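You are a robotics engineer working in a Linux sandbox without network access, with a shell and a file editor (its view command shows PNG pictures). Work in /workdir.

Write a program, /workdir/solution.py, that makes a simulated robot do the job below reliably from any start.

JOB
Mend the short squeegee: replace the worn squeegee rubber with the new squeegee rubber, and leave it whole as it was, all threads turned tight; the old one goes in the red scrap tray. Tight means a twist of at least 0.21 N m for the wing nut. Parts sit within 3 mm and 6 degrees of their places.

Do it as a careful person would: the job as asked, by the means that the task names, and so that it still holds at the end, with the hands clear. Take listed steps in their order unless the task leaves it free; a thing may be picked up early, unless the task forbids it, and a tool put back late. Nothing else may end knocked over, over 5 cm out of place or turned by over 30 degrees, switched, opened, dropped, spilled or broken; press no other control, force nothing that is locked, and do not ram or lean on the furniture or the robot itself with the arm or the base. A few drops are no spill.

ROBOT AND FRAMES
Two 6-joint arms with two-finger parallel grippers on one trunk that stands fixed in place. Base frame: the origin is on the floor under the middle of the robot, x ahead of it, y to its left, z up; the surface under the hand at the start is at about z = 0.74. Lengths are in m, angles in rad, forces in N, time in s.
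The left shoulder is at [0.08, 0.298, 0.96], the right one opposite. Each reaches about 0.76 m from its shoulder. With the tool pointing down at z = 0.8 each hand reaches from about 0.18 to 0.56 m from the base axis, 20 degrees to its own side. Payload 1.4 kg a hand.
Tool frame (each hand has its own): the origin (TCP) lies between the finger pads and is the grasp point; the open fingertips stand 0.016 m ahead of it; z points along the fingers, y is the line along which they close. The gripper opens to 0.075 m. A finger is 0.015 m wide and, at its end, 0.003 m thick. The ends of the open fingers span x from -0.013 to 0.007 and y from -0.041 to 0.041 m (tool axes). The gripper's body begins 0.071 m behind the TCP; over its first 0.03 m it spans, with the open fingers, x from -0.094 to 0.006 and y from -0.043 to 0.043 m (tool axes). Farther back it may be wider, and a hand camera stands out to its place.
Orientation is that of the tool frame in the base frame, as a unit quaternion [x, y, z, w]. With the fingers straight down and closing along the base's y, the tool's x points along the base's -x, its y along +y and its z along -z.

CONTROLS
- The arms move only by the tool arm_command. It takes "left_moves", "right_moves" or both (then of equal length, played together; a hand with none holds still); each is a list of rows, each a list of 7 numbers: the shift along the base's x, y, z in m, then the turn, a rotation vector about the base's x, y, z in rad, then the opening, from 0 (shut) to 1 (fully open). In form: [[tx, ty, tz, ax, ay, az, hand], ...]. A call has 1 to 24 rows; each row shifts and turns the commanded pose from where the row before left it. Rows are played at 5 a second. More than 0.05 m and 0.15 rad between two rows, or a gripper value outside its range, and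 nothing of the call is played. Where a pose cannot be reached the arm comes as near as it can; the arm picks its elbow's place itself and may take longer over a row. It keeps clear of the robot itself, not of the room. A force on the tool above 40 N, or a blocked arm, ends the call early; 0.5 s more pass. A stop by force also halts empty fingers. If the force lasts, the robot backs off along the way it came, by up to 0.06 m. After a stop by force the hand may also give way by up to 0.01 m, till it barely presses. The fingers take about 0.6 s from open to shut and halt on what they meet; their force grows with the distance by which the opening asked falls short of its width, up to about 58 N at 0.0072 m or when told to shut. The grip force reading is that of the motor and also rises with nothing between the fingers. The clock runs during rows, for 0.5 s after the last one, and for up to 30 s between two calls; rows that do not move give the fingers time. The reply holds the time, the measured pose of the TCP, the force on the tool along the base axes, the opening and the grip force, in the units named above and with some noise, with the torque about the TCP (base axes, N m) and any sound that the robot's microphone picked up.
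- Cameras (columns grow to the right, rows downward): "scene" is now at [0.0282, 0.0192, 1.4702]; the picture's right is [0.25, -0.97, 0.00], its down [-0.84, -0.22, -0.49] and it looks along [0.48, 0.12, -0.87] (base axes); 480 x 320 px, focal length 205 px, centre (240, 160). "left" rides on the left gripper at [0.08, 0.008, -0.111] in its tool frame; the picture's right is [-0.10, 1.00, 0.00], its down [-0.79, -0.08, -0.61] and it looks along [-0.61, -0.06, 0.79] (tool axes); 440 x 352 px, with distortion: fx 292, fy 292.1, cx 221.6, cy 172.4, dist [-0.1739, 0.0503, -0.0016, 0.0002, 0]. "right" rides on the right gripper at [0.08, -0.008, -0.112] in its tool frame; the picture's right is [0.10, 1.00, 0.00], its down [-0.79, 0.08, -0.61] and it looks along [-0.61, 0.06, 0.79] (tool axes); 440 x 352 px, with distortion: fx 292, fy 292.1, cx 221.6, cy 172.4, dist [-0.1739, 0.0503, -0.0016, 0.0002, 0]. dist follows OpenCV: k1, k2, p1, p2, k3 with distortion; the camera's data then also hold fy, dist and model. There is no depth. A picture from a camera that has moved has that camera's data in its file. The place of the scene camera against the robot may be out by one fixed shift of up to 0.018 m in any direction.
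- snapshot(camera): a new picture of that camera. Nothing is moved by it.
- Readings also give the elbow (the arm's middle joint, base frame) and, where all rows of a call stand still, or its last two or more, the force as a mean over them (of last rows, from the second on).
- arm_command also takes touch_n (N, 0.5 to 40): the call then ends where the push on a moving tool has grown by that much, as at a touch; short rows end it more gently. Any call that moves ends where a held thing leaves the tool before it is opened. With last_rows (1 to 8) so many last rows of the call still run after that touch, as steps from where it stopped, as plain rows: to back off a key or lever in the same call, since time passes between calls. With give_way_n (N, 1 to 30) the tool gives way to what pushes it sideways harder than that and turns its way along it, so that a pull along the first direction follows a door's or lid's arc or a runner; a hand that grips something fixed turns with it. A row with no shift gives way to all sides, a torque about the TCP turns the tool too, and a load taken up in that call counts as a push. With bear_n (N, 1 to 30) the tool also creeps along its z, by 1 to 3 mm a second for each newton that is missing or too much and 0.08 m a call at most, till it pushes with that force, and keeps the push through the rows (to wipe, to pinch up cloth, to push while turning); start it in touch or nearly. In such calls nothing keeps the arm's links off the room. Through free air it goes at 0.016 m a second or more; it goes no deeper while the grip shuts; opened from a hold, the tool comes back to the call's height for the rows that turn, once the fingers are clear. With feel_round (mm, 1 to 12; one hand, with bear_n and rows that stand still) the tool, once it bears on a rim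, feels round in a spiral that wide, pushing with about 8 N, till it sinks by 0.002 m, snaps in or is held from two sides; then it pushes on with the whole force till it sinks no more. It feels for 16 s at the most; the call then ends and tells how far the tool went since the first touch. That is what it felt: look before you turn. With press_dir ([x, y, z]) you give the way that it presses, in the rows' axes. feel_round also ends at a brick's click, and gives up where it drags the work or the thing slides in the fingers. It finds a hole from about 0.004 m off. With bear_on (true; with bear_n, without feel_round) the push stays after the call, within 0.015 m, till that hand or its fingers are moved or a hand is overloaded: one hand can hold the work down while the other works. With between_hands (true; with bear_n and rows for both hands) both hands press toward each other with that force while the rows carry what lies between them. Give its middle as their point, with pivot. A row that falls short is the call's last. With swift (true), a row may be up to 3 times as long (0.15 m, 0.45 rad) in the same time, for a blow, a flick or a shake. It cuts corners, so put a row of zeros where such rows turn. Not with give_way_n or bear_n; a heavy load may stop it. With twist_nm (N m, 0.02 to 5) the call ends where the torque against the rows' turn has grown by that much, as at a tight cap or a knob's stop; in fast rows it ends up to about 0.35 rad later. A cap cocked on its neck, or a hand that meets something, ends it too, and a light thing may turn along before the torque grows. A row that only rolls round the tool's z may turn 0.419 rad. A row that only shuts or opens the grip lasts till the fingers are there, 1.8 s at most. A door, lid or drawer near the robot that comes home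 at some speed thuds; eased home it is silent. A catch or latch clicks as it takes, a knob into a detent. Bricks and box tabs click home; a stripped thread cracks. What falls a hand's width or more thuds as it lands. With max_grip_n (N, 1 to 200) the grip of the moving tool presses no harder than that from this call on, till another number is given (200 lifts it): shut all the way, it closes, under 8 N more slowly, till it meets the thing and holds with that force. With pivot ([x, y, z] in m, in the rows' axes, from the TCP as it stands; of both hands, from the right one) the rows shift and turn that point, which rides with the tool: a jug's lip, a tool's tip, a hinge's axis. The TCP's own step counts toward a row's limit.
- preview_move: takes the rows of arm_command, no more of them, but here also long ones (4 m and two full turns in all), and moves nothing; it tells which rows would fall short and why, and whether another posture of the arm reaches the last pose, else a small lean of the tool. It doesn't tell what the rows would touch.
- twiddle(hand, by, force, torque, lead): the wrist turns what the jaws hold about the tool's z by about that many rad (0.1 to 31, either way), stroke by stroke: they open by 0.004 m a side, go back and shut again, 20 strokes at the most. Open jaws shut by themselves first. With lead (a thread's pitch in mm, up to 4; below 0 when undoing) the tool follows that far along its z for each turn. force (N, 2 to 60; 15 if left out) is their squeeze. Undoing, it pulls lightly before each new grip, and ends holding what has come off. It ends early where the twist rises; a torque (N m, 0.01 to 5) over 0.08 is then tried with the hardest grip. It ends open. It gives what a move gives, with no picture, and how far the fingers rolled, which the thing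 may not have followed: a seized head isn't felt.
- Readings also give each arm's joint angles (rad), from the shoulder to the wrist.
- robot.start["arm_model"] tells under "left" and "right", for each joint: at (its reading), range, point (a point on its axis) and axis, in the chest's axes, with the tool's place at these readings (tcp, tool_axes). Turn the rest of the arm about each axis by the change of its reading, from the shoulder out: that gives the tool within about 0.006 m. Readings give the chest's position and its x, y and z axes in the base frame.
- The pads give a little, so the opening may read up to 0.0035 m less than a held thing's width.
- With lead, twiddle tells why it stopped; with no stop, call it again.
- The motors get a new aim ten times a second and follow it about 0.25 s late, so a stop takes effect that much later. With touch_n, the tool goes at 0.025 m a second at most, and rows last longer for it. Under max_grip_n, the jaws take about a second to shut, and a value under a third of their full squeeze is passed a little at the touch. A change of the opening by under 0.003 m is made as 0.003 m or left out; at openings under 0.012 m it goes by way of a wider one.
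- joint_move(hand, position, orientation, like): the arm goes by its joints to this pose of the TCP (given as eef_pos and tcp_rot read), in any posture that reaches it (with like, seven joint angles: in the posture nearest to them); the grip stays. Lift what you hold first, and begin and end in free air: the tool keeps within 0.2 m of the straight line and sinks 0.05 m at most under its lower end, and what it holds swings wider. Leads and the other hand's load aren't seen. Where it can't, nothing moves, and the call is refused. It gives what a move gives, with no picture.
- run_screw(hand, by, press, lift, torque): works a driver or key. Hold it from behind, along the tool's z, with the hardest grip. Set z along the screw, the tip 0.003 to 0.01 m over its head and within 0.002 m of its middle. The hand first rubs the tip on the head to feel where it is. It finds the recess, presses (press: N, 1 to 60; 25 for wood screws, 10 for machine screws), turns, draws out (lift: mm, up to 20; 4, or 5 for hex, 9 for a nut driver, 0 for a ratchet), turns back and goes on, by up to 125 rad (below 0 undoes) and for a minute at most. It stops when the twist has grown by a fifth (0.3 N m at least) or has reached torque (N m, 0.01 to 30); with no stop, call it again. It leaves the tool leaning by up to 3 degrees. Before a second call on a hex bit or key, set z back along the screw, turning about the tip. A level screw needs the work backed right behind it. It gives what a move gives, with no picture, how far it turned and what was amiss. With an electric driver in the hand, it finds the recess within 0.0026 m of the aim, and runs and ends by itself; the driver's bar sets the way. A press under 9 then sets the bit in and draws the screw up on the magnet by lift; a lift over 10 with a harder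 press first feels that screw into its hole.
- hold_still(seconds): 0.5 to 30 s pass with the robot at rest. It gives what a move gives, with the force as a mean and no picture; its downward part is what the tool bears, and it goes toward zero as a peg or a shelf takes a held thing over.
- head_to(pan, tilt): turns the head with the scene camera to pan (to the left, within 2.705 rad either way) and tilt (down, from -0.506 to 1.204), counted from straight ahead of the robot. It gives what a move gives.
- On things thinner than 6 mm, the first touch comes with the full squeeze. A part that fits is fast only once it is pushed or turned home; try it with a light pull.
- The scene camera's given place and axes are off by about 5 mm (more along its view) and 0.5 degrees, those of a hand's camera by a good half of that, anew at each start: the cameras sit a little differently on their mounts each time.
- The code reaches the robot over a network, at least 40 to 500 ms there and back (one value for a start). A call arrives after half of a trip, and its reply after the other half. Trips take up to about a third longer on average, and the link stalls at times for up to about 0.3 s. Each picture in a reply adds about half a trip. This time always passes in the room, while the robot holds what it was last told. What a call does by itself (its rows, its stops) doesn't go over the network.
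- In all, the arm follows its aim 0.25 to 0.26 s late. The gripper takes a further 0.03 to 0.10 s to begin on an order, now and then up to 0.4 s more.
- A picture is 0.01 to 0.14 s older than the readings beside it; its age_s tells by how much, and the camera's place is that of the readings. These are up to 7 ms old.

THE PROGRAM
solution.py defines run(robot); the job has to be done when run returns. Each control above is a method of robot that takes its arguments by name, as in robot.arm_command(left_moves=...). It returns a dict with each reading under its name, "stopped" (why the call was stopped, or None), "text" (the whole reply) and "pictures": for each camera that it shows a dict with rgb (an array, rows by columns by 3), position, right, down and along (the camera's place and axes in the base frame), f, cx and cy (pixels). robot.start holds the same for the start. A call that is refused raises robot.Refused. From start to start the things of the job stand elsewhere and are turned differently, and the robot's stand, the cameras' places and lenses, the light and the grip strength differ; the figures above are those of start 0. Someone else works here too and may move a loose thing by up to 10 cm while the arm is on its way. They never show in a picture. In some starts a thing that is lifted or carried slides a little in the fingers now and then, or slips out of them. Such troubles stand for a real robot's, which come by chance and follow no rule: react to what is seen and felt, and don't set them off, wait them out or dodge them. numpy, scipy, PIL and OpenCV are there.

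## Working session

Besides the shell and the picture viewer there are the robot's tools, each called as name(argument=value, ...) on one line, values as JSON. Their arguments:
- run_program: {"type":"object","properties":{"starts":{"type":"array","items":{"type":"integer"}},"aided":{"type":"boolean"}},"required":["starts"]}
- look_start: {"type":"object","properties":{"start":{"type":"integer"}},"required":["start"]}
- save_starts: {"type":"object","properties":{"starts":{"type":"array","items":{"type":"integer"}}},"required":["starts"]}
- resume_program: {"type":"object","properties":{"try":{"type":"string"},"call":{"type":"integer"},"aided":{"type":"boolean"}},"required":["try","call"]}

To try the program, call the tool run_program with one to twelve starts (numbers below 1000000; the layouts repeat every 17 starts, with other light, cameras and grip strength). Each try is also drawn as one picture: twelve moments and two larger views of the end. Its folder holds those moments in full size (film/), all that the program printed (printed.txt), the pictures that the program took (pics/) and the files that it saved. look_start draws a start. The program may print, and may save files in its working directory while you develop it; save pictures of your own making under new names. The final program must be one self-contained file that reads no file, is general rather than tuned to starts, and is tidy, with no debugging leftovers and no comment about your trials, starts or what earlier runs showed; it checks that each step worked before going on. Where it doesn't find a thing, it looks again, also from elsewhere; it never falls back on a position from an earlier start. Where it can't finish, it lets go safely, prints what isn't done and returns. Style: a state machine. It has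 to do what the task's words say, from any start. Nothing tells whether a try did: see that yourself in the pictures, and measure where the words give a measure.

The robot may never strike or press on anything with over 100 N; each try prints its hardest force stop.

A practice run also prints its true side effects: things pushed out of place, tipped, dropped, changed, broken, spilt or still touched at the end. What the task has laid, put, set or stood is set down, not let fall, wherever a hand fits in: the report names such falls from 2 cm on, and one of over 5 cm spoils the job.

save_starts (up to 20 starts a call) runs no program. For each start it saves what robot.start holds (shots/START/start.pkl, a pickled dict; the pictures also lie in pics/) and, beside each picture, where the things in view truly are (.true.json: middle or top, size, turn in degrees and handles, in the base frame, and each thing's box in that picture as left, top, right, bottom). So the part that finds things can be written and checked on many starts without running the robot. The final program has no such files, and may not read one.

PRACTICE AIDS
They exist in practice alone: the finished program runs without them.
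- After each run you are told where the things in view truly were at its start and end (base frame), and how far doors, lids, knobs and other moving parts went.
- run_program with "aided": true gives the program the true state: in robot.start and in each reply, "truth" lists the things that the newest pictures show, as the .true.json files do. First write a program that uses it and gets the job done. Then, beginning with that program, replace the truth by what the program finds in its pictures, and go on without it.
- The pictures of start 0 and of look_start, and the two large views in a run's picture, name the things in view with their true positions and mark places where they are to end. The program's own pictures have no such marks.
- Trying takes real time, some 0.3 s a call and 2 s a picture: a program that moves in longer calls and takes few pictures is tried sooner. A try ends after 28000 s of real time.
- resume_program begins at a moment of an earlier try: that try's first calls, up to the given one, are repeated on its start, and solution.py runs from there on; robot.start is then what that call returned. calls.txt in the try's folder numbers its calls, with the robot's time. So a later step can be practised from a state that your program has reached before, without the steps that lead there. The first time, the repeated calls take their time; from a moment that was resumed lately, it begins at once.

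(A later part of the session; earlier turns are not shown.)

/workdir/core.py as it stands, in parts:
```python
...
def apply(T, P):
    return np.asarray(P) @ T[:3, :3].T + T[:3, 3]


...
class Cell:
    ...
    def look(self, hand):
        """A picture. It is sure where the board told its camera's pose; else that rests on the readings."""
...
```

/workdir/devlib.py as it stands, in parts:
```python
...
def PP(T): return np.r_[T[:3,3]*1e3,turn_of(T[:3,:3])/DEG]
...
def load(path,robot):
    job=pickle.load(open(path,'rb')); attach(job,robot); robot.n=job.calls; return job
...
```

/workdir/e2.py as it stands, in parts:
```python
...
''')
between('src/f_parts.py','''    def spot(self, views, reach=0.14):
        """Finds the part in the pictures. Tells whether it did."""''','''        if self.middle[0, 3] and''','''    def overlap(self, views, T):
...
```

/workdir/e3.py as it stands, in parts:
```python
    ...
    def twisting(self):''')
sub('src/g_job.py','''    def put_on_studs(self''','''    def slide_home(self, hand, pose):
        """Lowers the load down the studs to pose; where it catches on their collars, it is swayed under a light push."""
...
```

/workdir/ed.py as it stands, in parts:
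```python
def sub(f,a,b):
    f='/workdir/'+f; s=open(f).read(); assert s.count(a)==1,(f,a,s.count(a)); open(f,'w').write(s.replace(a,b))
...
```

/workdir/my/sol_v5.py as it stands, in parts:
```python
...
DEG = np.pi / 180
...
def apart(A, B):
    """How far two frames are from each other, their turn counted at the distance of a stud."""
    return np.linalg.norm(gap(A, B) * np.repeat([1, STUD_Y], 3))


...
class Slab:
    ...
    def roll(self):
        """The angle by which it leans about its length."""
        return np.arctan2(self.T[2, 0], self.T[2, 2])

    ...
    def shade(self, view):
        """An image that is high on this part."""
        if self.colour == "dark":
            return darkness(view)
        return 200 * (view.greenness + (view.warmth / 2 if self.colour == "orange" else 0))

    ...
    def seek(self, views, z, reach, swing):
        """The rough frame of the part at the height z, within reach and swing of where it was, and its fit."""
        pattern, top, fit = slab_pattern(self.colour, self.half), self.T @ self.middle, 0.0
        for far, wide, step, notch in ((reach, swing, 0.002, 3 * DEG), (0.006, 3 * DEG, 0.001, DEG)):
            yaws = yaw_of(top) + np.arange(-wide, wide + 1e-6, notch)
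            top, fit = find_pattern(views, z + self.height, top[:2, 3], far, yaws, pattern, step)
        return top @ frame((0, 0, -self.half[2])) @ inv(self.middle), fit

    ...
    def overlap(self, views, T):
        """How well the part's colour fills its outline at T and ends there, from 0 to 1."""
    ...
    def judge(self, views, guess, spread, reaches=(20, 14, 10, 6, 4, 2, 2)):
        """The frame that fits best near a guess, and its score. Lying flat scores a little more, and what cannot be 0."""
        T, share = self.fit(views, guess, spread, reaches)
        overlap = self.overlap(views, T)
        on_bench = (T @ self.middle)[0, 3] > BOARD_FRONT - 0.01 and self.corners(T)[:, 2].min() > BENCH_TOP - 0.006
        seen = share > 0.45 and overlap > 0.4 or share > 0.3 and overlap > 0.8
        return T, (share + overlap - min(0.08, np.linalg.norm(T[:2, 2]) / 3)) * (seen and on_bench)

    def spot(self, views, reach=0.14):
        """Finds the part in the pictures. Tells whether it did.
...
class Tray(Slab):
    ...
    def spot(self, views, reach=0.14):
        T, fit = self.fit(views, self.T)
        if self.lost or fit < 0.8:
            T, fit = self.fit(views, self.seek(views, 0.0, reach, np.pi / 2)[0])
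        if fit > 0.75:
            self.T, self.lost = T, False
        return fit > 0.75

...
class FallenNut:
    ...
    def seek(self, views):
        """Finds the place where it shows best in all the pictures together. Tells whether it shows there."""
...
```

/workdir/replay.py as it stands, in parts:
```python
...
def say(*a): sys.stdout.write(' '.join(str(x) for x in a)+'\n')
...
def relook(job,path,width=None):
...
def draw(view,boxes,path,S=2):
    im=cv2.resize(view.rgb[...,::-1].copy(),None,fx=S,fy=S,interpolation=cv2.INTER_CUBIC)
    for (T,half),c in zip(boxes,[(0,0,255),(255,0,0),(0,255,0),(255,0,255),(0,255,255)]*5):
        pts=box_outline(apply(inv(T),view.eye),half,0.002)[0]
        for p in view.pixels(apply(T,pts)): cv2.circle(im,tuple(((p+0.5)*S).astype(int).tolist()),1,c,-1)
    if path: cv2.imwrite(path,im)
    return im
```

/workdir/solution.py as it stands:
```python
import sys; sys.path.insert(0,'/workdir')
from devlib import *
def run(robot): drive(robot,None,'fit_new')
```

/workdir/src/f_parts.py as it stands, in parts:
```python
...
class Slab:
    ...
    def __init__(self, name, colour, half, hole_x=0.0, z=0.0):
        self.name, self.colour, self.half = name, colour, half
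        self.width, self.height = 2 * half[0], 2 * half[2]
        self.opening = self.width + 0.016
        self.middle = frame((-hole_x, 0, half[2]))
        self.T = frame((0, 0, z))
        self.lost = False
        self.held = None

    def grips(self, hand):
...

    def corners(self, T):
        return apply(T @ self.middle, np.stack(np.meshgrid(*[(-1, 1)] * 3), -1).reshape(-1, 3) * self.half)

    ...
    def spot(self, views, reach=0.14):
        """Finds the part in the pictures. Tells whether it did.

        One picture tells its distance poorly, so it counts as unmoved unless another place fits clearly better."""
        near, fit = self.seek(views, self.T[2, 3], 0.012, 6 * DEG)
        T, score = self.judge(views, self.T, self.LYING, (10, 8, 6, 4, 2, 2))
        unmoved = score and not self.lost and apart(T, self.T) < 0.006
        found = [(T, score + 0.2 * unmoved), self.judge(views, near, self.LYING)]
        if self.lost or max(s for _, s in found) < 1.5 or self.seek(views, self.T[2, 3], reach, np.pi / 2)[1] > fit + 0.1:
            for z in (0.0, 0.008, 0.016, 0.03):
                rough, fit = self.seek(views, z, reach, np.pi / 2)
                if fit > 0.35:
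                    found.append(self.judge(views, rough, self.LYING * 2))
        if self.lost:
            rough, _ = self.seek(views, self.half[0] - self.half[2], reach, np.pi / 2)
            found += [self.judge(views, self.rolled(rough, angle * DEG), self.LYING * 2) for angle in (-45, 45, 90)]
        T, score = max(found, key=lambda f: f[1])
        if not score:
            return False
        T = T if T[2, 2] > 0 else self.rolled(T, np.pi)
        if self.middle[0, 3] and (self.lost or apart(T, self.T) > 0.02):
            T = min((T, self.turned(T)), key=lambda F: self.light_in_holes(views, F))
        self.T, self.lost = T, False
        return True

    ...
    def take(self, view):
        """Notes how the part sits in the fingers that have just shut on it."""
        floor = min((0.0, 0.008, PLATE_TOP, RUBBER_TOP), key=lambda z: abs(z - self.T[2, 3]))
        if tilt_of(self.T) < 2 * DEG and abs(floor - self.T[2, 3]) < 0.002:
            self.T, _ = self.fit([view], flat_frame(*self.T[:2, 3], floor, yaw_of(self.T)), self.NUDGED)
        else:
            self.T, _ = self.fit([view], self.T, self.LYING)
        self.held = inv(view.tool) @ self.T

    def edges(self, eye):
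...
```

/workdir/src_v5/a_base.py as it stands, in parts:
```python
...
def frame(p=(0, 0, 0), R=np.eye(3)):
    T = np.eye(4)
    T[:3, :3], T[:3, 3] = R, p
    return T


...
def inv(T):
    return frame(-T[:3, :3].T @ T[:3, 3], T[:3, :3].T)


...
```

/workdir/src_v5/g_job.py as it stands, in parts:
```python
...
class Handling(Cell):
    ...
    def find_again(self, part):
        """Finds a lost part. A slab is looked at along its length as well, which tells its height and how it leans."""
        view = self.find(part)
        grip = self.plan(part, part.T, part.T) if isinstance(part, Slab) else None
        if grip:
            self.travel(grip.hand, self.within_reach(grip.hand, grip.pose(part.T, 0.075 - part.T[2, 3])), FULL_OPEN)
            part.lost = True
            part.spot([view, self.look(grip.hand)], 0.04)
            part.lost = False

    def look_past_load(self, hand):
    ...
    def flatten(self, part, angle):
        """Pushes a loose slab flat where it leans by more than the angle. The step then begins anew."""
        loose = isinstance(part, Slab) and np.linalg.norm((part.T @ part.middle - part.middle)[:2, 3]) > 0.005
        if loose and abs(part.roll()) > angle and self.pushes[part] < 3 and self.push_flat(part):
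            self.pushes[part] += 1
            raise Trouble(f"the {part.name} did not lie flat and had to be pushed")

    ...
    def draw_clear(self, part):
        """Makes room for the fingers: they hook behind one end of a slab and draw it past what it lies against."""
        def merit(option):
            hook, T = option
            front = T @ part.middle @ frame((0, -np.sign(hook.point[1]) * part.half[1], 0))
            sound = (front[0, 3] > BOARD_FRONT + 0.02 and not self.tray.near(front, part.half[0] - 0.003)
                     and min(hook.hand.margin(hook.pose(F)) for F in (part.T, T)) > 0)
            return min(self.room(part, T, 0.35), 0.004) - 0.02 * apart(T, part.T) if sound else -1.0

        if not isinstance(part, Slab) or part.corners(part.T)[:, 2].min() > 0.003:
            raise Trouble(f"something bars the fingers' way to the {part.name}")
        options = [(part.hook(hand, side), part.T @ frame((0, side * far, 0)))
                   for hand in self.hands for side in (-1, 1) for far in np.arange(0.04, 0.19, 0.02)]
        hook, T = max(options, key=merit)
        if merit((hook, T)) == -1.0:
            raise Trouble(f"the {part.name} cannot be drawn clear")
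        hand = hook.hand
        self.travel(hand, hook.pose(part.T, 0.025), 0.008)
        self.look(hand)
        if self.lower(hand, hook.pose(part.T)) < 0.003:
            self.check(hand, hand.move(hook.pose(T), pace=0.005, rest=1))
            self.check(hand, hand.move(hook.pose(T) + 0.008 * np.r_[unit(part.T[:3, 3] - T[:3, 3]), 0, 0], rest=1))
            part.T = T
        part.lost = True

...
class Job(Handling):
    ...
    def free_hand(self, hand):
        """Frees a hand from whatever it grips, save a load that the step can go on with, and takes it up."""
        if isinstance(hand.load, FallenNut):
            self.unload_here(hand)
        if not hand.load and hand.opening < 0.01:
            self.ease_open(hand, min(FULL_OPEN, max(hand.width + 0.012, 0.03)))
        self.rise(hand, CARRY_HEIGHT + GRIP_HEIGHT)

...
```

```bash
cd /workdir && cp my/sol_v5.py solution.py; ls runs/078_start119/*.pkl; python brief.py 078_start119 300 400 ls; cat > t119.py <<'E'
from replay import *
import re
ps=sorted(glob.glob('runs/078_start119/s_*.pkl'),key=lambda p:int(re.findall(r's_(\d+)',p)[-1]))
job=pickle.load(open(ps[-2],'rb')); say(job.state, PP(job.old.T))
v=relook(job,'runs/077_start119/pics/445_right.png',0.061)
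say(v.sure,PP(v.tool))
o=job.old
T0=o.T.copy()
near,fit=o.seek([v],T0[2,3],0.012,6*DEG); say('near',PP(near),fit)
T,s=o.judge([v],T0,o.LYING,(10,8,6,4,2,2)); say('unmoved',PP(T),s,apart(T,T0),o.fit([v],T0,o.LYING)[1],o.overlap([v],T),o.overlap([v],T0))
T2,s2=o.judge([v],near,o.LYING); say('near',PP(T2),s2)
o.spot([v]); say(PP(o.T),o.roll()/DEG)
a=draw(v,[(T0@o.middle,o.half),(T@o.middle,o.half),(o.T@o.middle,o.half)],None)
sh=o.shade(v); sh=np.clip((sh-sh.min())/(sh.max()-sh.min())*255,0,255).astype(np.uint8)
b=cv2.resize(cv2.cvtColor(sh,cv2.COLOR_GRAY2BGR),None,fx=2,fy=2)
cv2.imwrite('my/t119.png',np.hstack([a,b]))
E
python t119.py; sed -n 200,260p src/b_view.py
```

```text
runs/078_start119/s_155.pkl
runs/078_start119/s_178.pkl
runs/078_start119/s_295.pkl
runs/078_start119/s_318.pkl
runs/078_start119/s_348.pkl
runs/078_start119/s_36.pkl
runs/078_start119/s_381.pkl
runs/078_start119/views.pkl
[300] l  -3 -46 57 m 3 -0 -3 F 0 -1 2 w 0.0297 
[300]    spot (-1, True, [-0, -46, 29, 0, 0, 42])
[302] l  -0 -47 33 m -0 0 -1 F -0 -0 2 w 0.0297 
[302]    spot (-1, True, [-0, -45, 29, 0, 0, 42])
[304] l  -1 -46 33 m -0 -0 -1 F -3 2 2 w 0.0117 
[310] l  -130 -56 29 m -0 -4 0 F 0 0 2 w 0.0117 
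[310]    follow (-1, np.True_)
[315]    lower (np.float64(1.6), [1.93, -2.49, 7.3])
[318] l  -131 -59 12 m 0 -1 4 F -0 -1 -3 w 0.0228 
[318]    spot (-1, True, [-130, -60, 0, 0, 0, -41])
[318] === STATE remove_bar -1 clock 586.8 pics 39 real 742
[322] l  -1 22 45 m 1 -4 -1 F 0 -0 3 w 0.0377 
[322]    spot ('clamp bar', True, [-0, -1, 14, 0, -0, 1])
[324] l  -1 18 27 m -0 -1 2 F 0 0 2 w 0.0377 
[324]    spot ('clamp bar', True, [-0, -1, 15, 0, -0, 1])
[326] l  1 16 20 m -2 1 -2 F -0 -0 2 w 0.0377 
[326]    spot ('clamp bar', True, [-0, -1, 15, 0, -0, 0])
[328] l  -2 17 16 m 2 -0 2 F 4 -3 2 w 0.0377 
[328]    spot ('clamp bar', True, [-0, -1, 15, -0, -6, 0])
[330] l  1 15 19 m -2 1 -0 F -1 1 1 w 0.0377 
[330]    spot ('clamp bar', True, [0, -0, 15, 0, -1, -0])
[332] l  1 15 19 m -2 1 -0 F -0 0 1 w 0.0212 
[340] l  -81 18 30 m 1 -2 -1 F 0 0 2 w 0.0212 
[340]    follow ('clamp bar', np.True_, [-80, 1, 25, 0, 0, -0])
[345]    lower (np.float64(0.6), [0.29, 0.29, 7.7])
[348] l  -80 17 12 m -1 0 3 F 4 -3 -2 w 0.0322 
[348]    spot ('clamp bar', True, [-81, 1, 0, 0, -0, 0])
[348] === STATE scrap_old -1 clock 625.1 pics 47 real 786
[353] r  -10 -20 38 m -1 2 -2 F -3 -4 1 w 0.061 
[353]    spot ('worn rubber', True, [-0, 2, 6, -0, -6, -0])
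[355] r  -10 -15 20 m -2 -1 -1 F -2 -3 1 w 0.061 
[355]    spot ('worn rubber', True, [0, 2, 6, -0, -6, -0])
[357] r  -12 -17 9 m 0 1 -1 F -3 -4 3 w 0.061 
[357]    spot ('worn rubber', True, [0, 2, 6, -0, -6, -0])
[359] r  -11 -16 9 m -1 0 -1 F 1 1 5 w 0.0446 
[367] r  12 -183 50 m 1 3 1 F 6 3 -2 w 0.0444 
[367]    follow ('worn rubber', np.False_, [23, -167, 48, -0, -6, 0])
[370] r  20 -259 50 m -1 3 -0 F 2 2 -2 w 0.0444 
[370]    follow ('worn rubber', np.True_, [31, -243, 48, -0, -6, 0])
[373] r  22 -254 35 m -2 3 -4 F 0 0 1 w 0.0444 
[373]    follow ('worn rubber', np.True_, [33, -238, 34, 0, -7, 0])
[378]    lower (np.float64(3.5), [-3.59, -2.13, 10.37])
[381] r  19 -252 18 m 1 0 3 F 1 1 -3 w 0.0554 
[381]    spot ('worn rubber', True, [32, -233, 5, -0, -0, -0])
[381] === END fit_new clock 675.5 pics 55 real 845 {}
scrap_old [0. 0. 6. 0. 0. 0.]
True [  -8.56  -20.64   40.12 -117.95  118.63   16.94]
near [ 0. -3.  6.  0.  0.  0.] 0.747685088171218
unmoved [ 0.19 -1.05  8.22 -0.05 -8.38  0.29] 1.3037081098594823 0.0070322648109687825 0.5528455284552846 0.7994555 0.78839284
near [ 0.15 -1.06  8.   -0.   -8.13  0.32] 1.265550161591285
   spot ('worn rubber', True, [1.3, 10.6, -2.5, 3.7, -11.1, 0.4])
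[  1.31  10.61  -2.5    3.69 -11.06   0.39] 11.08558559257514
    d = np.arange(-reach - 1.5, reach + 1.6, 0.5)
    side = normal[:, ::-1] * (1, -1)
    profile = sum(sample(image, (uv + side * k)[:, None] + normal[:, None] * d[:, None]) for k in (-1, 0, 1)) / 3
    fall, d = (profile[:, :-4] - profile[:, 4:]) / 2, d[2:-2]
    k = np.argmax(fall[:, 1:-1] * (1 - 0.4 * (d[1:-1] / (reach + 1)) ** 2), 1) + 1
    a, b, c = (fall[np.arange(len(k)), k + i] for i in (-1, 0, 1))
    offset = d[k] + 0.5 * np.clip((a - c) / np.minimum(2 * (a - 2 * b + c), -1e-9), -1, 1)
    return uv + normal * offset[:, None], (b > least) & (b >= a) & (b >= c)


def fit_outline(shots, place, spread, reaches, least=4.0):
    """Fits an outline to the edges in pictures.

    A shot is (view, image that is high inside the outline, outline as a function of the frame, hidden
    pixels or None); place gives the frame from parameters that are expected within spread of zero.
    Returns the parameters and the share of the outline in view that was found."""
    x = np.zeros(len(spread) + 1)
    for reach in reaches:
        seen, expected = [], 0
        for view, image, shape, hidden in shots:
            outline = shape(place(x))
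            uv, normal = outline_pixels(view, place(x), outline)
            visible = view.inside(uv, 3)
            if hidden is not None:
                visible &= sample(hidden, uv[None])[0] == 0
            edge, ok = find_edges(image, uv, normal, reach, least)
            ok &= visible
            expected += visible.sum()
            seen.append((view, outline[0][ok], edge[ok], normal[ok]))

        def misses(y):
            T = place(y)
            return np.concatenate([((v.pixels(apply(T, P)) - e) * n).sum(1) + y[-1] for v, P, e, n in seen])

        scale, prior = max(0.3, reach / 8), np.r_[spread, 0.3]
        for _ in range(4):
            r = misses(x)
            J = np.stack([(misses(x + e) - r) / 1e-3 for e in np.diag(prior) * 1e-3], 1)
            w = 1 / (1 + (r / scale) ** 2) / (2 * scale) ** 2
            x = x - prior * np.linalg.solve((J.T * w) @ J + np.eye(len(x)), (J.T * w) @ r + x / prior)
    return x[:-1], (abs(misses(x)) < 0.8).sum() / max(expected, 20)


def box_shape(view, half):
    return lambda T: box_outline(apply(inv(T), view.eye), half)


def darkness(view):
    return -np.minimum(view.rgb.max(2), 130).astype(np.float32)


def circle_edges(x, y, z, radius, n):
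    a = (np.arange(n) + 0.5) * 2 * np.pi / n
    return np.c_[x + radius * np.cos(a), y + radius * np.sin(a), z + 0 * a, -np.sin(a), np.cos(a), 0 * a]


def line_edges(a, b, n):
    a, b = np.array(a, float), np.array(b, float)
    return np.c_[a + (np.arange(n)[:, None] + 0.5) / n * (b - a), np.tile(unit(b - a), (n, 1))]
```

View /workdir/my/t119.png

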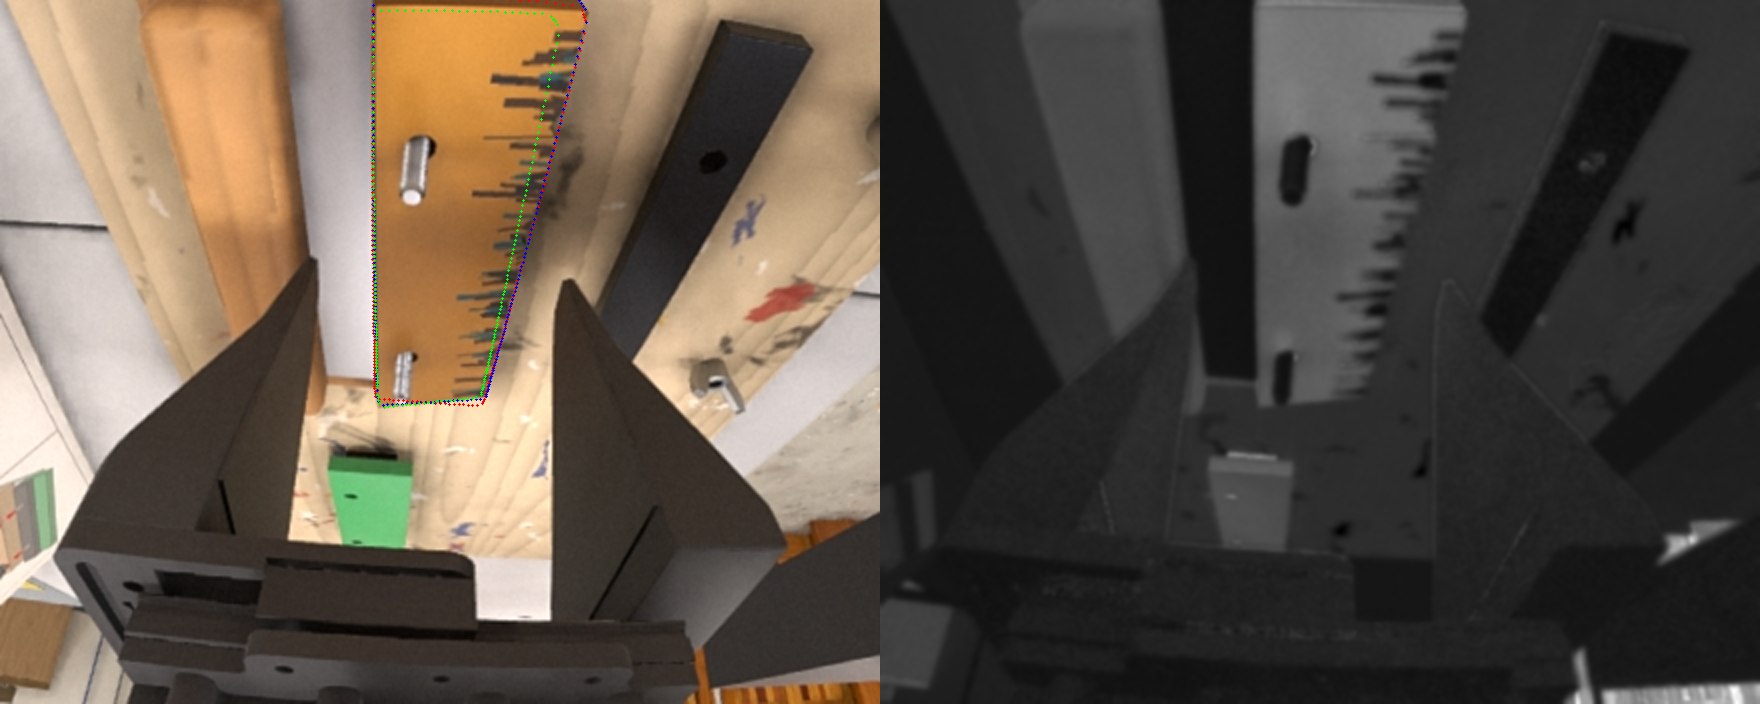

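```bash
cd /workdir && cat > e1.py <<'E'
from ed import *
sub('src/f_parts.py','''        self.T = frame((0, 0, z))
        self.lost = False
        self.held = None
''','''        self.T = frame((0, 0, z))
        self.lost, self.on_studs = False, z > 0
        self.held = None
''')
sub('src/f_parts.py','''        unmoved = score and not self.lost and apart(T, self.T) < 0.006
        found = [(T, score + 0.2 * unmoved), self.judge(views, near, self.LYING)]
''','''        unmoved = score and not self.lost and (self.on_studs or apart(T, self.T) < 0.006)
        found = [(T, score + (0.4 if self.on_studs else 0.2) * unmoved), self.judge(views, near, self.LYING)]
''')
sub('src/f_parts.py','''            self.T, _ = self.fit([view], self.T, self.LYING)
        self.held = inv(view.tool) @ self.T
''','''            self.T, _ = self.fit([view], self.T, self.LYING)
        self.held, self.on_studs = inv(view.tool) @ self.T, False
''')
sub('src/g_job.py','''            part.spot([view, self.look(grip.hand)], 0.04)
            part.lost = False
''','''            part.spot([view, self.look(grip.hand)], 0.04)
            part.lost, part.on_studs = False, np.linalg.norm((part.T @ part.middle - part.middle)[:2, 3]) < 0.005
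''')
sub('src/g_job.py','''        loose = isinstance(part, Slab) and np.linalg.norm((part.T @ part.middle - part.middle)[:2, 3]) > 0.005
''','''        loose = isinstance(part, Slab) and not part.on_studs
''')
sub('src/g_job.py','''        if not isinstance(part, Slab) or part.corners(part.T)[:, 2].min() > 0.003:
''','''        if not isinstance(part, Slab) or part.on_studs or part.corners(part.T)[:, 2].min() > 0.003:
''')
sub('src/g_job.py','''        if not hand.load and hand.opening < 0.01:
''','''        if not hand.load and hand.opening == 0:
''')
E
python e1.py && ./build.sh; cat src/d_arm.py | sed -n 60,270p; grep -n "def apart" -A4 src/a_base.py; grep -n "def level" -A4 src/a_base.py
```

```text
        self.errors, self.unread = np.zeros(len(self.SPREAD)), np.zeros(6)
        self.sights, self.tone = [], None
        self.take_pose()

    def note(self, reply):
        def value(name):
            return reply[f"{self.side}_{name}"]

        self.reply = reply
        self.read = frame(value("eef_pos"), Rotation.from_quat(value("tcp_rot")).as_matrix()) @ frame((0, 0, TIP))
        self.q = np.array(value("joint angles"))[self.chain.used]
        self.width = value("width")
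        self.force = np.array(reply.get(f"{self.side}_mean force", value("ft_force")))
        self.moment = np.array(value("moment"))

    # -- readings and true poses

    def bend(self, J):
        return self.errors[:6] + np.r_[0, self.errors[6:9] * J[2, 1:4], 0, 0]

    def model(self, read, q):
        """The true pose at a reading, and its derivative by the errors."""
        plain, J = self.chain.forward(q)
        bent, K = self.chain.forward(q + self.bend(J))
        outer = twist(self.errors[9:15]) @ self.work
        T = outer @ bent @ inv(plain) @ read @ twist(self.errors[15:])
        K = np.kron(np.eye(2), outer[:3, :3]) @ K
        lever = np.eye(6)
        lever[:3, 3:] = np.cross(T[:3, 3], np.eye(3))
        return T, np.c_[K, K[:, 1:4] * J[2, 1:4], lever, np.kron(np.eye(2), T[:3, :3])]

    def reading_for(self, T, q):
        """The reading at which the tool truly is at T, its joint angles, and whether the arm gets there."""
        bent = inv(twist(self.errors[9:15]) @ self.work) @ T @ inv(twist(self.errors[15:]))
        q, reached = self.chain.inverse(bent, q)
        now, J = self.chain.forward(q)
        q = q - self.bend(J)
        return self.chain.forward(q)[0] @ inv(now) @ bent, q, reached

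    def believed(self):
        return self.model(self.read, self.q)[0]

    def where(self):
        """The tool's true pose: the readings, and what the last picture showed beyond them."""
        return nudged(self.believed(), self.unread)

    def bears(self):
        """Whether the tool presses down by more than the joints' friction shows."""
        return self.force[2] > 4.5

    def spans(self, part):
        """Whether the fingers are as far apart as the part is wide."""
        return -0.0035 < self.width - part.width < 0.0015

    def twisting(self):
        """The torque with which the wrist strives to turn clockwise, its own friction included."""
        return (self.moment[2] - gap(self.aim, self.read)[5] * WRIST_STIFFNESS) / 2

    def learn(self, rounds=2):
        noise = np.repeat([0.001, 0.003], 3)
        for _ in range(rounds):
            A, g = np.diag(self.SPREAD ** -2.0), -self.errors / self.SPREAD ** 2
            for k, (view, q) in enumerate(self.sights):
                T, J = self.model(view.read @ inv(self.mount), q)
                e = gap(self.tool_in(view), T) / noise
                J = J / noise[:, None]
                weight = 1 / (1 + e @ e / 30) if k < len(self.sights) - 1 and len(self.sights) > 8 else 1.0
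                A, g = A + weight * J.T @ J, g + weight * J.T @ e
            self.errors = self.errors + np.linalg.solve(A, g)

    def tool_in(self, view):
        return view.T @ inv(self.mount) @ self.camera_shift

    def picture(self):
        """A picture, with the camera's pose as the readings suggest it."""
        view = View(self.robot.snapshot(camera=self.side)["pictures"][self.side])
        view.T = self.model(view.read @ inv(self.mount), self.q)[0] @ inv(self.camera_shift) @ self.mount
        view.tone = self.tone
        return view

    def calibrate_camera(self, views):
        """Finds where the fingertips are before the camera: they alone stay dark in all pictures. Tells whether it did."""
        view, image = views[-1], np.percentile([darkness(v) for v in views], 30, axis=0).astype(np.float32)
        saved, outline = view.T, finger_outline(self.width)
        view.T = self.mount
        steps, guesses = np.stack(np.meshgrid(*[np.arange(-24, 25)] * 2), -1).reshape(-1, 1, 2), []
        for depth in np.arange(-0.02, 0.0201, 0.002):
            uv, normal = outline_pixels(view, frame(self.mount[:3, 2] * depth), outline)
            contrast = sample(image, uv + steps - 2 * normal) - sample(image, uv + steps + 2 * normal)
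            scores = np.clip(contrast, -30, 30).sum(1)
            aside = steps[np.argmax(scores), 0] / view.f * (inv(self.mount)[2, 3] + depth)
            guesses.append((scores.max(), frame(self.mount[:3, :3] @ np.r_[aside, depth])))
        guess = max(guesses, key=lambda g: g[0])[1]
        x, share = fit_outline([(view, image, lambda T: outline, None)], lambda y: guess @ twist(y),
                               np.repeat([0.004, 0.004], 3), (5, 3, 2, 2))
        view.T = saved
        if share > 0.75:
            self.camera_shift = guess @ twist(x)
        return share > 0.75

    # -- reach

    def shoulder(self):
        return apply(self.work, self.chain.points[0] + (0, 0, 0.04))

    def bearing(self, point):
        """The direction from the shoulder to a point; the wrist turns equally far to both sides of it."""
        return np.arctan2(*(point[:2] - self.shoulder()[:2])[::-1])

    def cant(self, pose):
        """The small turn toward the shoulder that keeps the elbow bent at the edge of the arm's reach."""
        arm = apply(tool_frame(pose), (-0.044, 0, -0.25)) - self.shoulder()
        return unit(np.cross(arm, (0, 0, 1))) * np.clip((np.linalg.norm(arm) - 0.522) / 0.25, 0, 0.1)

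    def frame_of(self, pose):
        return nudged(tool_frame(pose), np.r_[0, 0, 0, self.cant(pose)])

    def guess_joints(self, pose):
        bearing = self.bearing(pose)
        return np.array([-self.sign * (bearing - yaw_of(self.work)), 0.7, 1.3, 1.1, np.pi / 2, self.sign * (pose[3] - bearing)])

    def clearance(self, pose):
        """How far the gripper stays from the robot's trunk, and its camera from the shoulder."""
        x, z, radius = GRIPPER_BALLS.T
        balls = apply(inv(self.work) @ tool_frame(pose), np.c_[x, 0 * x, z])
        camera = apply(tool_frame(pose), self.mount[:3, 3])
        trunk = np.linalg.norm(np.maximum(balls[:, ::2] - TRUNK_EDGE, 0), axis=1) - radius
        return min(trunk.min(), np.linalg.norm(camera - self.shoulder()) - SHOULDER_ROOM)

    def margin(self, pose):
        """How far the joints stay from their limits, the elbow from straight and the gripper from the trunk.

        Below zero, the pose is out of reach."""
        _, q, reached = self.reading_for(self.frame_of(pose), self.guess_joints(pose))
        spare = np.minimum(q - self.chain.range[:, 0], self.chain.range[:, 1] - q) - 0.05
        bend = (spare[2] - 0.1) / 4 - np.linalg.norm(self.cant(pose))
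        return min(spare.min(), bend, 3 * self.clearance(pose) + 0.045) if reached else -1.0

    # -- moving

    def take_pose(self):
        """Goes on from where the tool is."""
        self.pose = np.r_[pose_of(self.where(), self.sign * (self.q[5] - self.q[0]) + yaw_of(self.work))[:4], self.pose[4]]
        self.trim = gap(self.model(self.aim, self.q)[0], self.frame_of(self.pose))

    def send(self, rows, **options):
        """Plays rows. Returns why they ended early, or None."""
        for k in range(0, len(rows), 24):
            self.note(self.robot.arm_command(**{f"{self.side}_moves": np.asarray(rows[k:k + 24]).tolist()}, **options))
            why = self.reply["stopped"] or ("out of reach" if "out of reach" in self.reply["text"] else None)
            if why == "out of reach" and not np.asarray(rows)[:, :6].any():
                # A wrist that lags while only the jaws move is left as it stands.
                self.aim = frame(self.aim[:3, 3], self.read[:3, :3])
            elif why:
                self.come_to_rest()
                self.stopped = True
                return why
        return None

    def come_to_rest(self):
        """Takes the reading at rest for the commanded pose, which a stop leaves unknown."""
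        self.note(self.robot.hold_still(seconds=0.5))
        self.aim, self.stopped = self.read, False
        self.take_pose()

    def rows_to(self, pose, trim, pace, spin):
        """The rows that lead to pose. They are rounded as the robot rounds them, so that aim stays its commanded pose."""
        delta, q, rows, back = pose - self.pose, self.q, [], frame((0, 0, -TIP))
        n = int(np.ceil(max(np.linalg.norm(delta[:3]) / pace, np.linalg.norm(delta[3:]) / spin, 1)))
        last = self.aim @ back
        lag = gap(self.reading_for(nudged(self.frame_of(self.pose), self.trim), q)[0] @ back, last)
        for s in np.arange(1, n + 1) / n:
            aim, q, _ = self.reading_for(nudged(self.frame_of(self.pose + s * delta), self.trim + s * (trim - self.trim)), q)
            step = gap(nudged(aim @ back, -lag * (1 - s)), last)
            parts = int(np.ceil(max(np.linalg.norm(step[:3]) / 0.049, np.linalg.norm(step[3:]) / max(0.148, spin * 1.04), 1)))
            step = np.r_[(step[:3] / parts).round(4), (step[3:] / parts).round(3)]
            rows += [np.r_[step, min(1.0, self.opening / FULL_OPEN)]] * parts
            last = nudged(last, step * parts)
        self.pose, self.trim, self.aim = pose, trim, last @ inv(back)
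        return rows

    def move(self, *poses, trim=None, pace=0.035, spin=0.14, rest=0, **options):
        """Goes through the poses in straight lines. Returns why it ended early, or None."""
        rows = []
        for pose in poses:
            rows += self.rows_to(np.array(pose, float), self.trim if trim is None else trim, pace, spin)
        rows += [np.r_[np.zeros(6), rows[-1][6]]] * rest
        if spin > 0.15:
            options["swift"] = True
        return self.send(rows, **options)

    def miss(self):
        return gap(self.frame_of(self.pose), self.where())

    def correct(self, pose, gain=(0.7, 0.7, 0.8)):
        """Goes on to pose, making up for most of what the tool now misses."""
        trim = self.trim + self.miss() * np.r_[gain, 0.6, 0.6, 0.6]
        return self.move(pose, trim=np.clip(trim, -TRIM_LIMIT, TRIM_LIMIT), pace=0.004, rest=2)

    def jaws(self, opening, **options):
        self.opening = opening
        return self.send([np.r_[np.zeros(6), min(1.0, opening / FULL_OPEN)]], **options)

    def shifted(self, x=0.0, y=0.0, z=0.0, yaw=0.0):
        return self.pose + (x, y, z, yaw, 0)


133:def apart(A, B):
134-    """How far two frames are from each other, their turn counted at the distance of a stud."""
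135-    return np.linalg.norm(gap(A, B) * np.repeat([1, STUD_Y], 3))
136-
137-
129:def level(T):
130-    return flat_frame(*T[:3, 3], yaw_of(T))
131-
132-
133-def apart(A, B):
```

```bash
cd /workdir && cat > e1.py <<'E'
from ed import *
sub('src/f_parts.py','''    def corners(self, T):
        return apply(T @ self.middle, np.stack''','''    def over_seat(self):
        return np.linalg.norm((self.T @ self.middle - self.middle)[:2, 3]) < 0.005

    def corners(self, T):
        return apply(T @ self.middle, np.stack''')
sub('src/g_job.py','''False, np.linalg.norm((part.T @ part.middle - part.middle)[:2, 3]) < 0.005
''','''False, part.over_seat()
''')
sub('src/g_job.py','''isinstance(part, Slab) and not part.on_studs
''','''isinstance(part, Slab) and not (part.on_studs or part.over_seat())
''')
E
python e1.py && ./build.sh; sed -i 's/^o=job.old$/o=job.old; o.on_studs=True/' t119.py; python t119.py; grep -h "spot ('worn" runs/*/dev.txt | awk -F'[][]' '{print $4}' | awk -F, '($1>-12&&$1<12&&$2>-15&&$2<15){print int($1+100.5)-100,int($2+100.5)-100,int($3+100.5)-100,int($5+100.5)-100}' | sort | uniq -c | sort -k1nr | head -60
```

```text
scrap_old [0. 0. 6. 0. 0. 0.]
True [  -8.56  -20.64   40.12 -117.95  118.63   16.94]
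near [ 0. -3.  6.  0.  0.  0.] 0.747685088171218
unmoved [ 0.19 -1.05  8.22 -0.05 -8.38  0.29] 1.3037081098594823 0.0070322648109687825 0.5528455284552846 0.7994555 0.78839284
near [ 0.15 -1.06  8.   -0.   -8.13  0.32] 1.265550161591285
   spot ('worn rubber', True, [0.2, -1.1, 8.2, -0.0, -8.4, 0.3])
[ 0.19 -1.05  8.22 -0.05 -8.38  0.29] 8.382095915976683
     12 -2 1 5 -1
      5 0 0 7 -6
      4 -2 1 5 0
      4 0 -1 7 -6
      3 -1 0 5 0
      3 0 -1 8 -7
      3 0 1 7 -5
      2 -1 -1 6 -2
      2 -1 0 6 -2
      2 -1 0 7 -7
      2 -1 1 6 -2
      2 -1 1 6 0
      2 -2 1 4 -1
      2 -2 1 5 1
      2 0 0 7 -7
      2 0 1 6 -5
      2 0 1 7 -4
      2 0 2 6 -6
      2 0 3 6 -6
      1 -1 -1 7 -2
      1 -1 -1 7 -3
      1 -1 0 5 -2
      1 -1 0 6 -3
      1 -1 0 7 -2
      1 -1 0 7 -5
      1 -1 0 7 -6
      1 -1 1 7 -5
      1 -1 2 6 -1
      1 -1 2 6 -6
      1 -1 4 6 -7
      1 -2 0 6 -1
      1 -2 0 6 -2
      1 -2 1 4 0
      1 -2 1 5 -2
      1 0 0 7 -3
      1 0 1 5 -7
      1 0 1 5 -8
      1 0 1 7 -6
      1 0 1 7 -7
      1 0 1 8 -17
      1 0 1 9 -17
```

```bash
cd /workdir && cp core.py solution.py && cp core.py my/sol_v6.py && cp -r src src_v6 && diff my/sol_v5.py my/sol_v6.py; python -m pyflakes solution.py 2>/dev/null; awk 'length>130' solution.py | wc -l
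```

```text
1153c1153
<         self.lost = False
---
>         self.lost, self.on_studs = False, z > 0
1169a1170,1172
>     def over_seat(self):
>         return np.linalg.norm((self.T @ self.middle - self.middle)[:2, 3]) < 0.005
> 
1226,1227c1229,1230
<         unmoved = score and not self.lost and apart(T, self.T) < 0.006
<         found = [(T, score + 0.2 * unmoved), self.judge(views, near, self.LYING)]
---
>         unmoved = score and not self.lost and (self.on_studs or apart(T, self.T) < 0.006)
>         found = [(T, score + (0.4 if self.on_studs else 0.2) * unmoved), self.judge(views, near, self.LYING)]
1256c1259
<         self.held = inv(view.tool) @ self.T
---
>         self.held, self.on_studs = inv(view.tool) @ self.T, False
1534c1537
<             part.lost = False
---
>             part.lost, part.on_studs = False, part.over_seat()
1631c1634
<         loose = isinstance(part, Slab) and np.linalg.norm((part.T @ part.middle - part.middle)[:2, 3]) > 0.005
---
>         loose = isinstance(part, Slab) and not (part.on_studs or part.over_seat())
1672c1675
<         if not isinstance(part, Slab) or part.corners(part.T)[:, 2].min() > 0.003:
---
>         if not isinstance(part, Slab) or part.on_studs or part.corners(part.T)[:, 2].min() > 0.003:
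2071c2074
<         if not hand.load and hand.opening < 0.01:
---
>         if not hand.load and hand.opening == 0:
0
```

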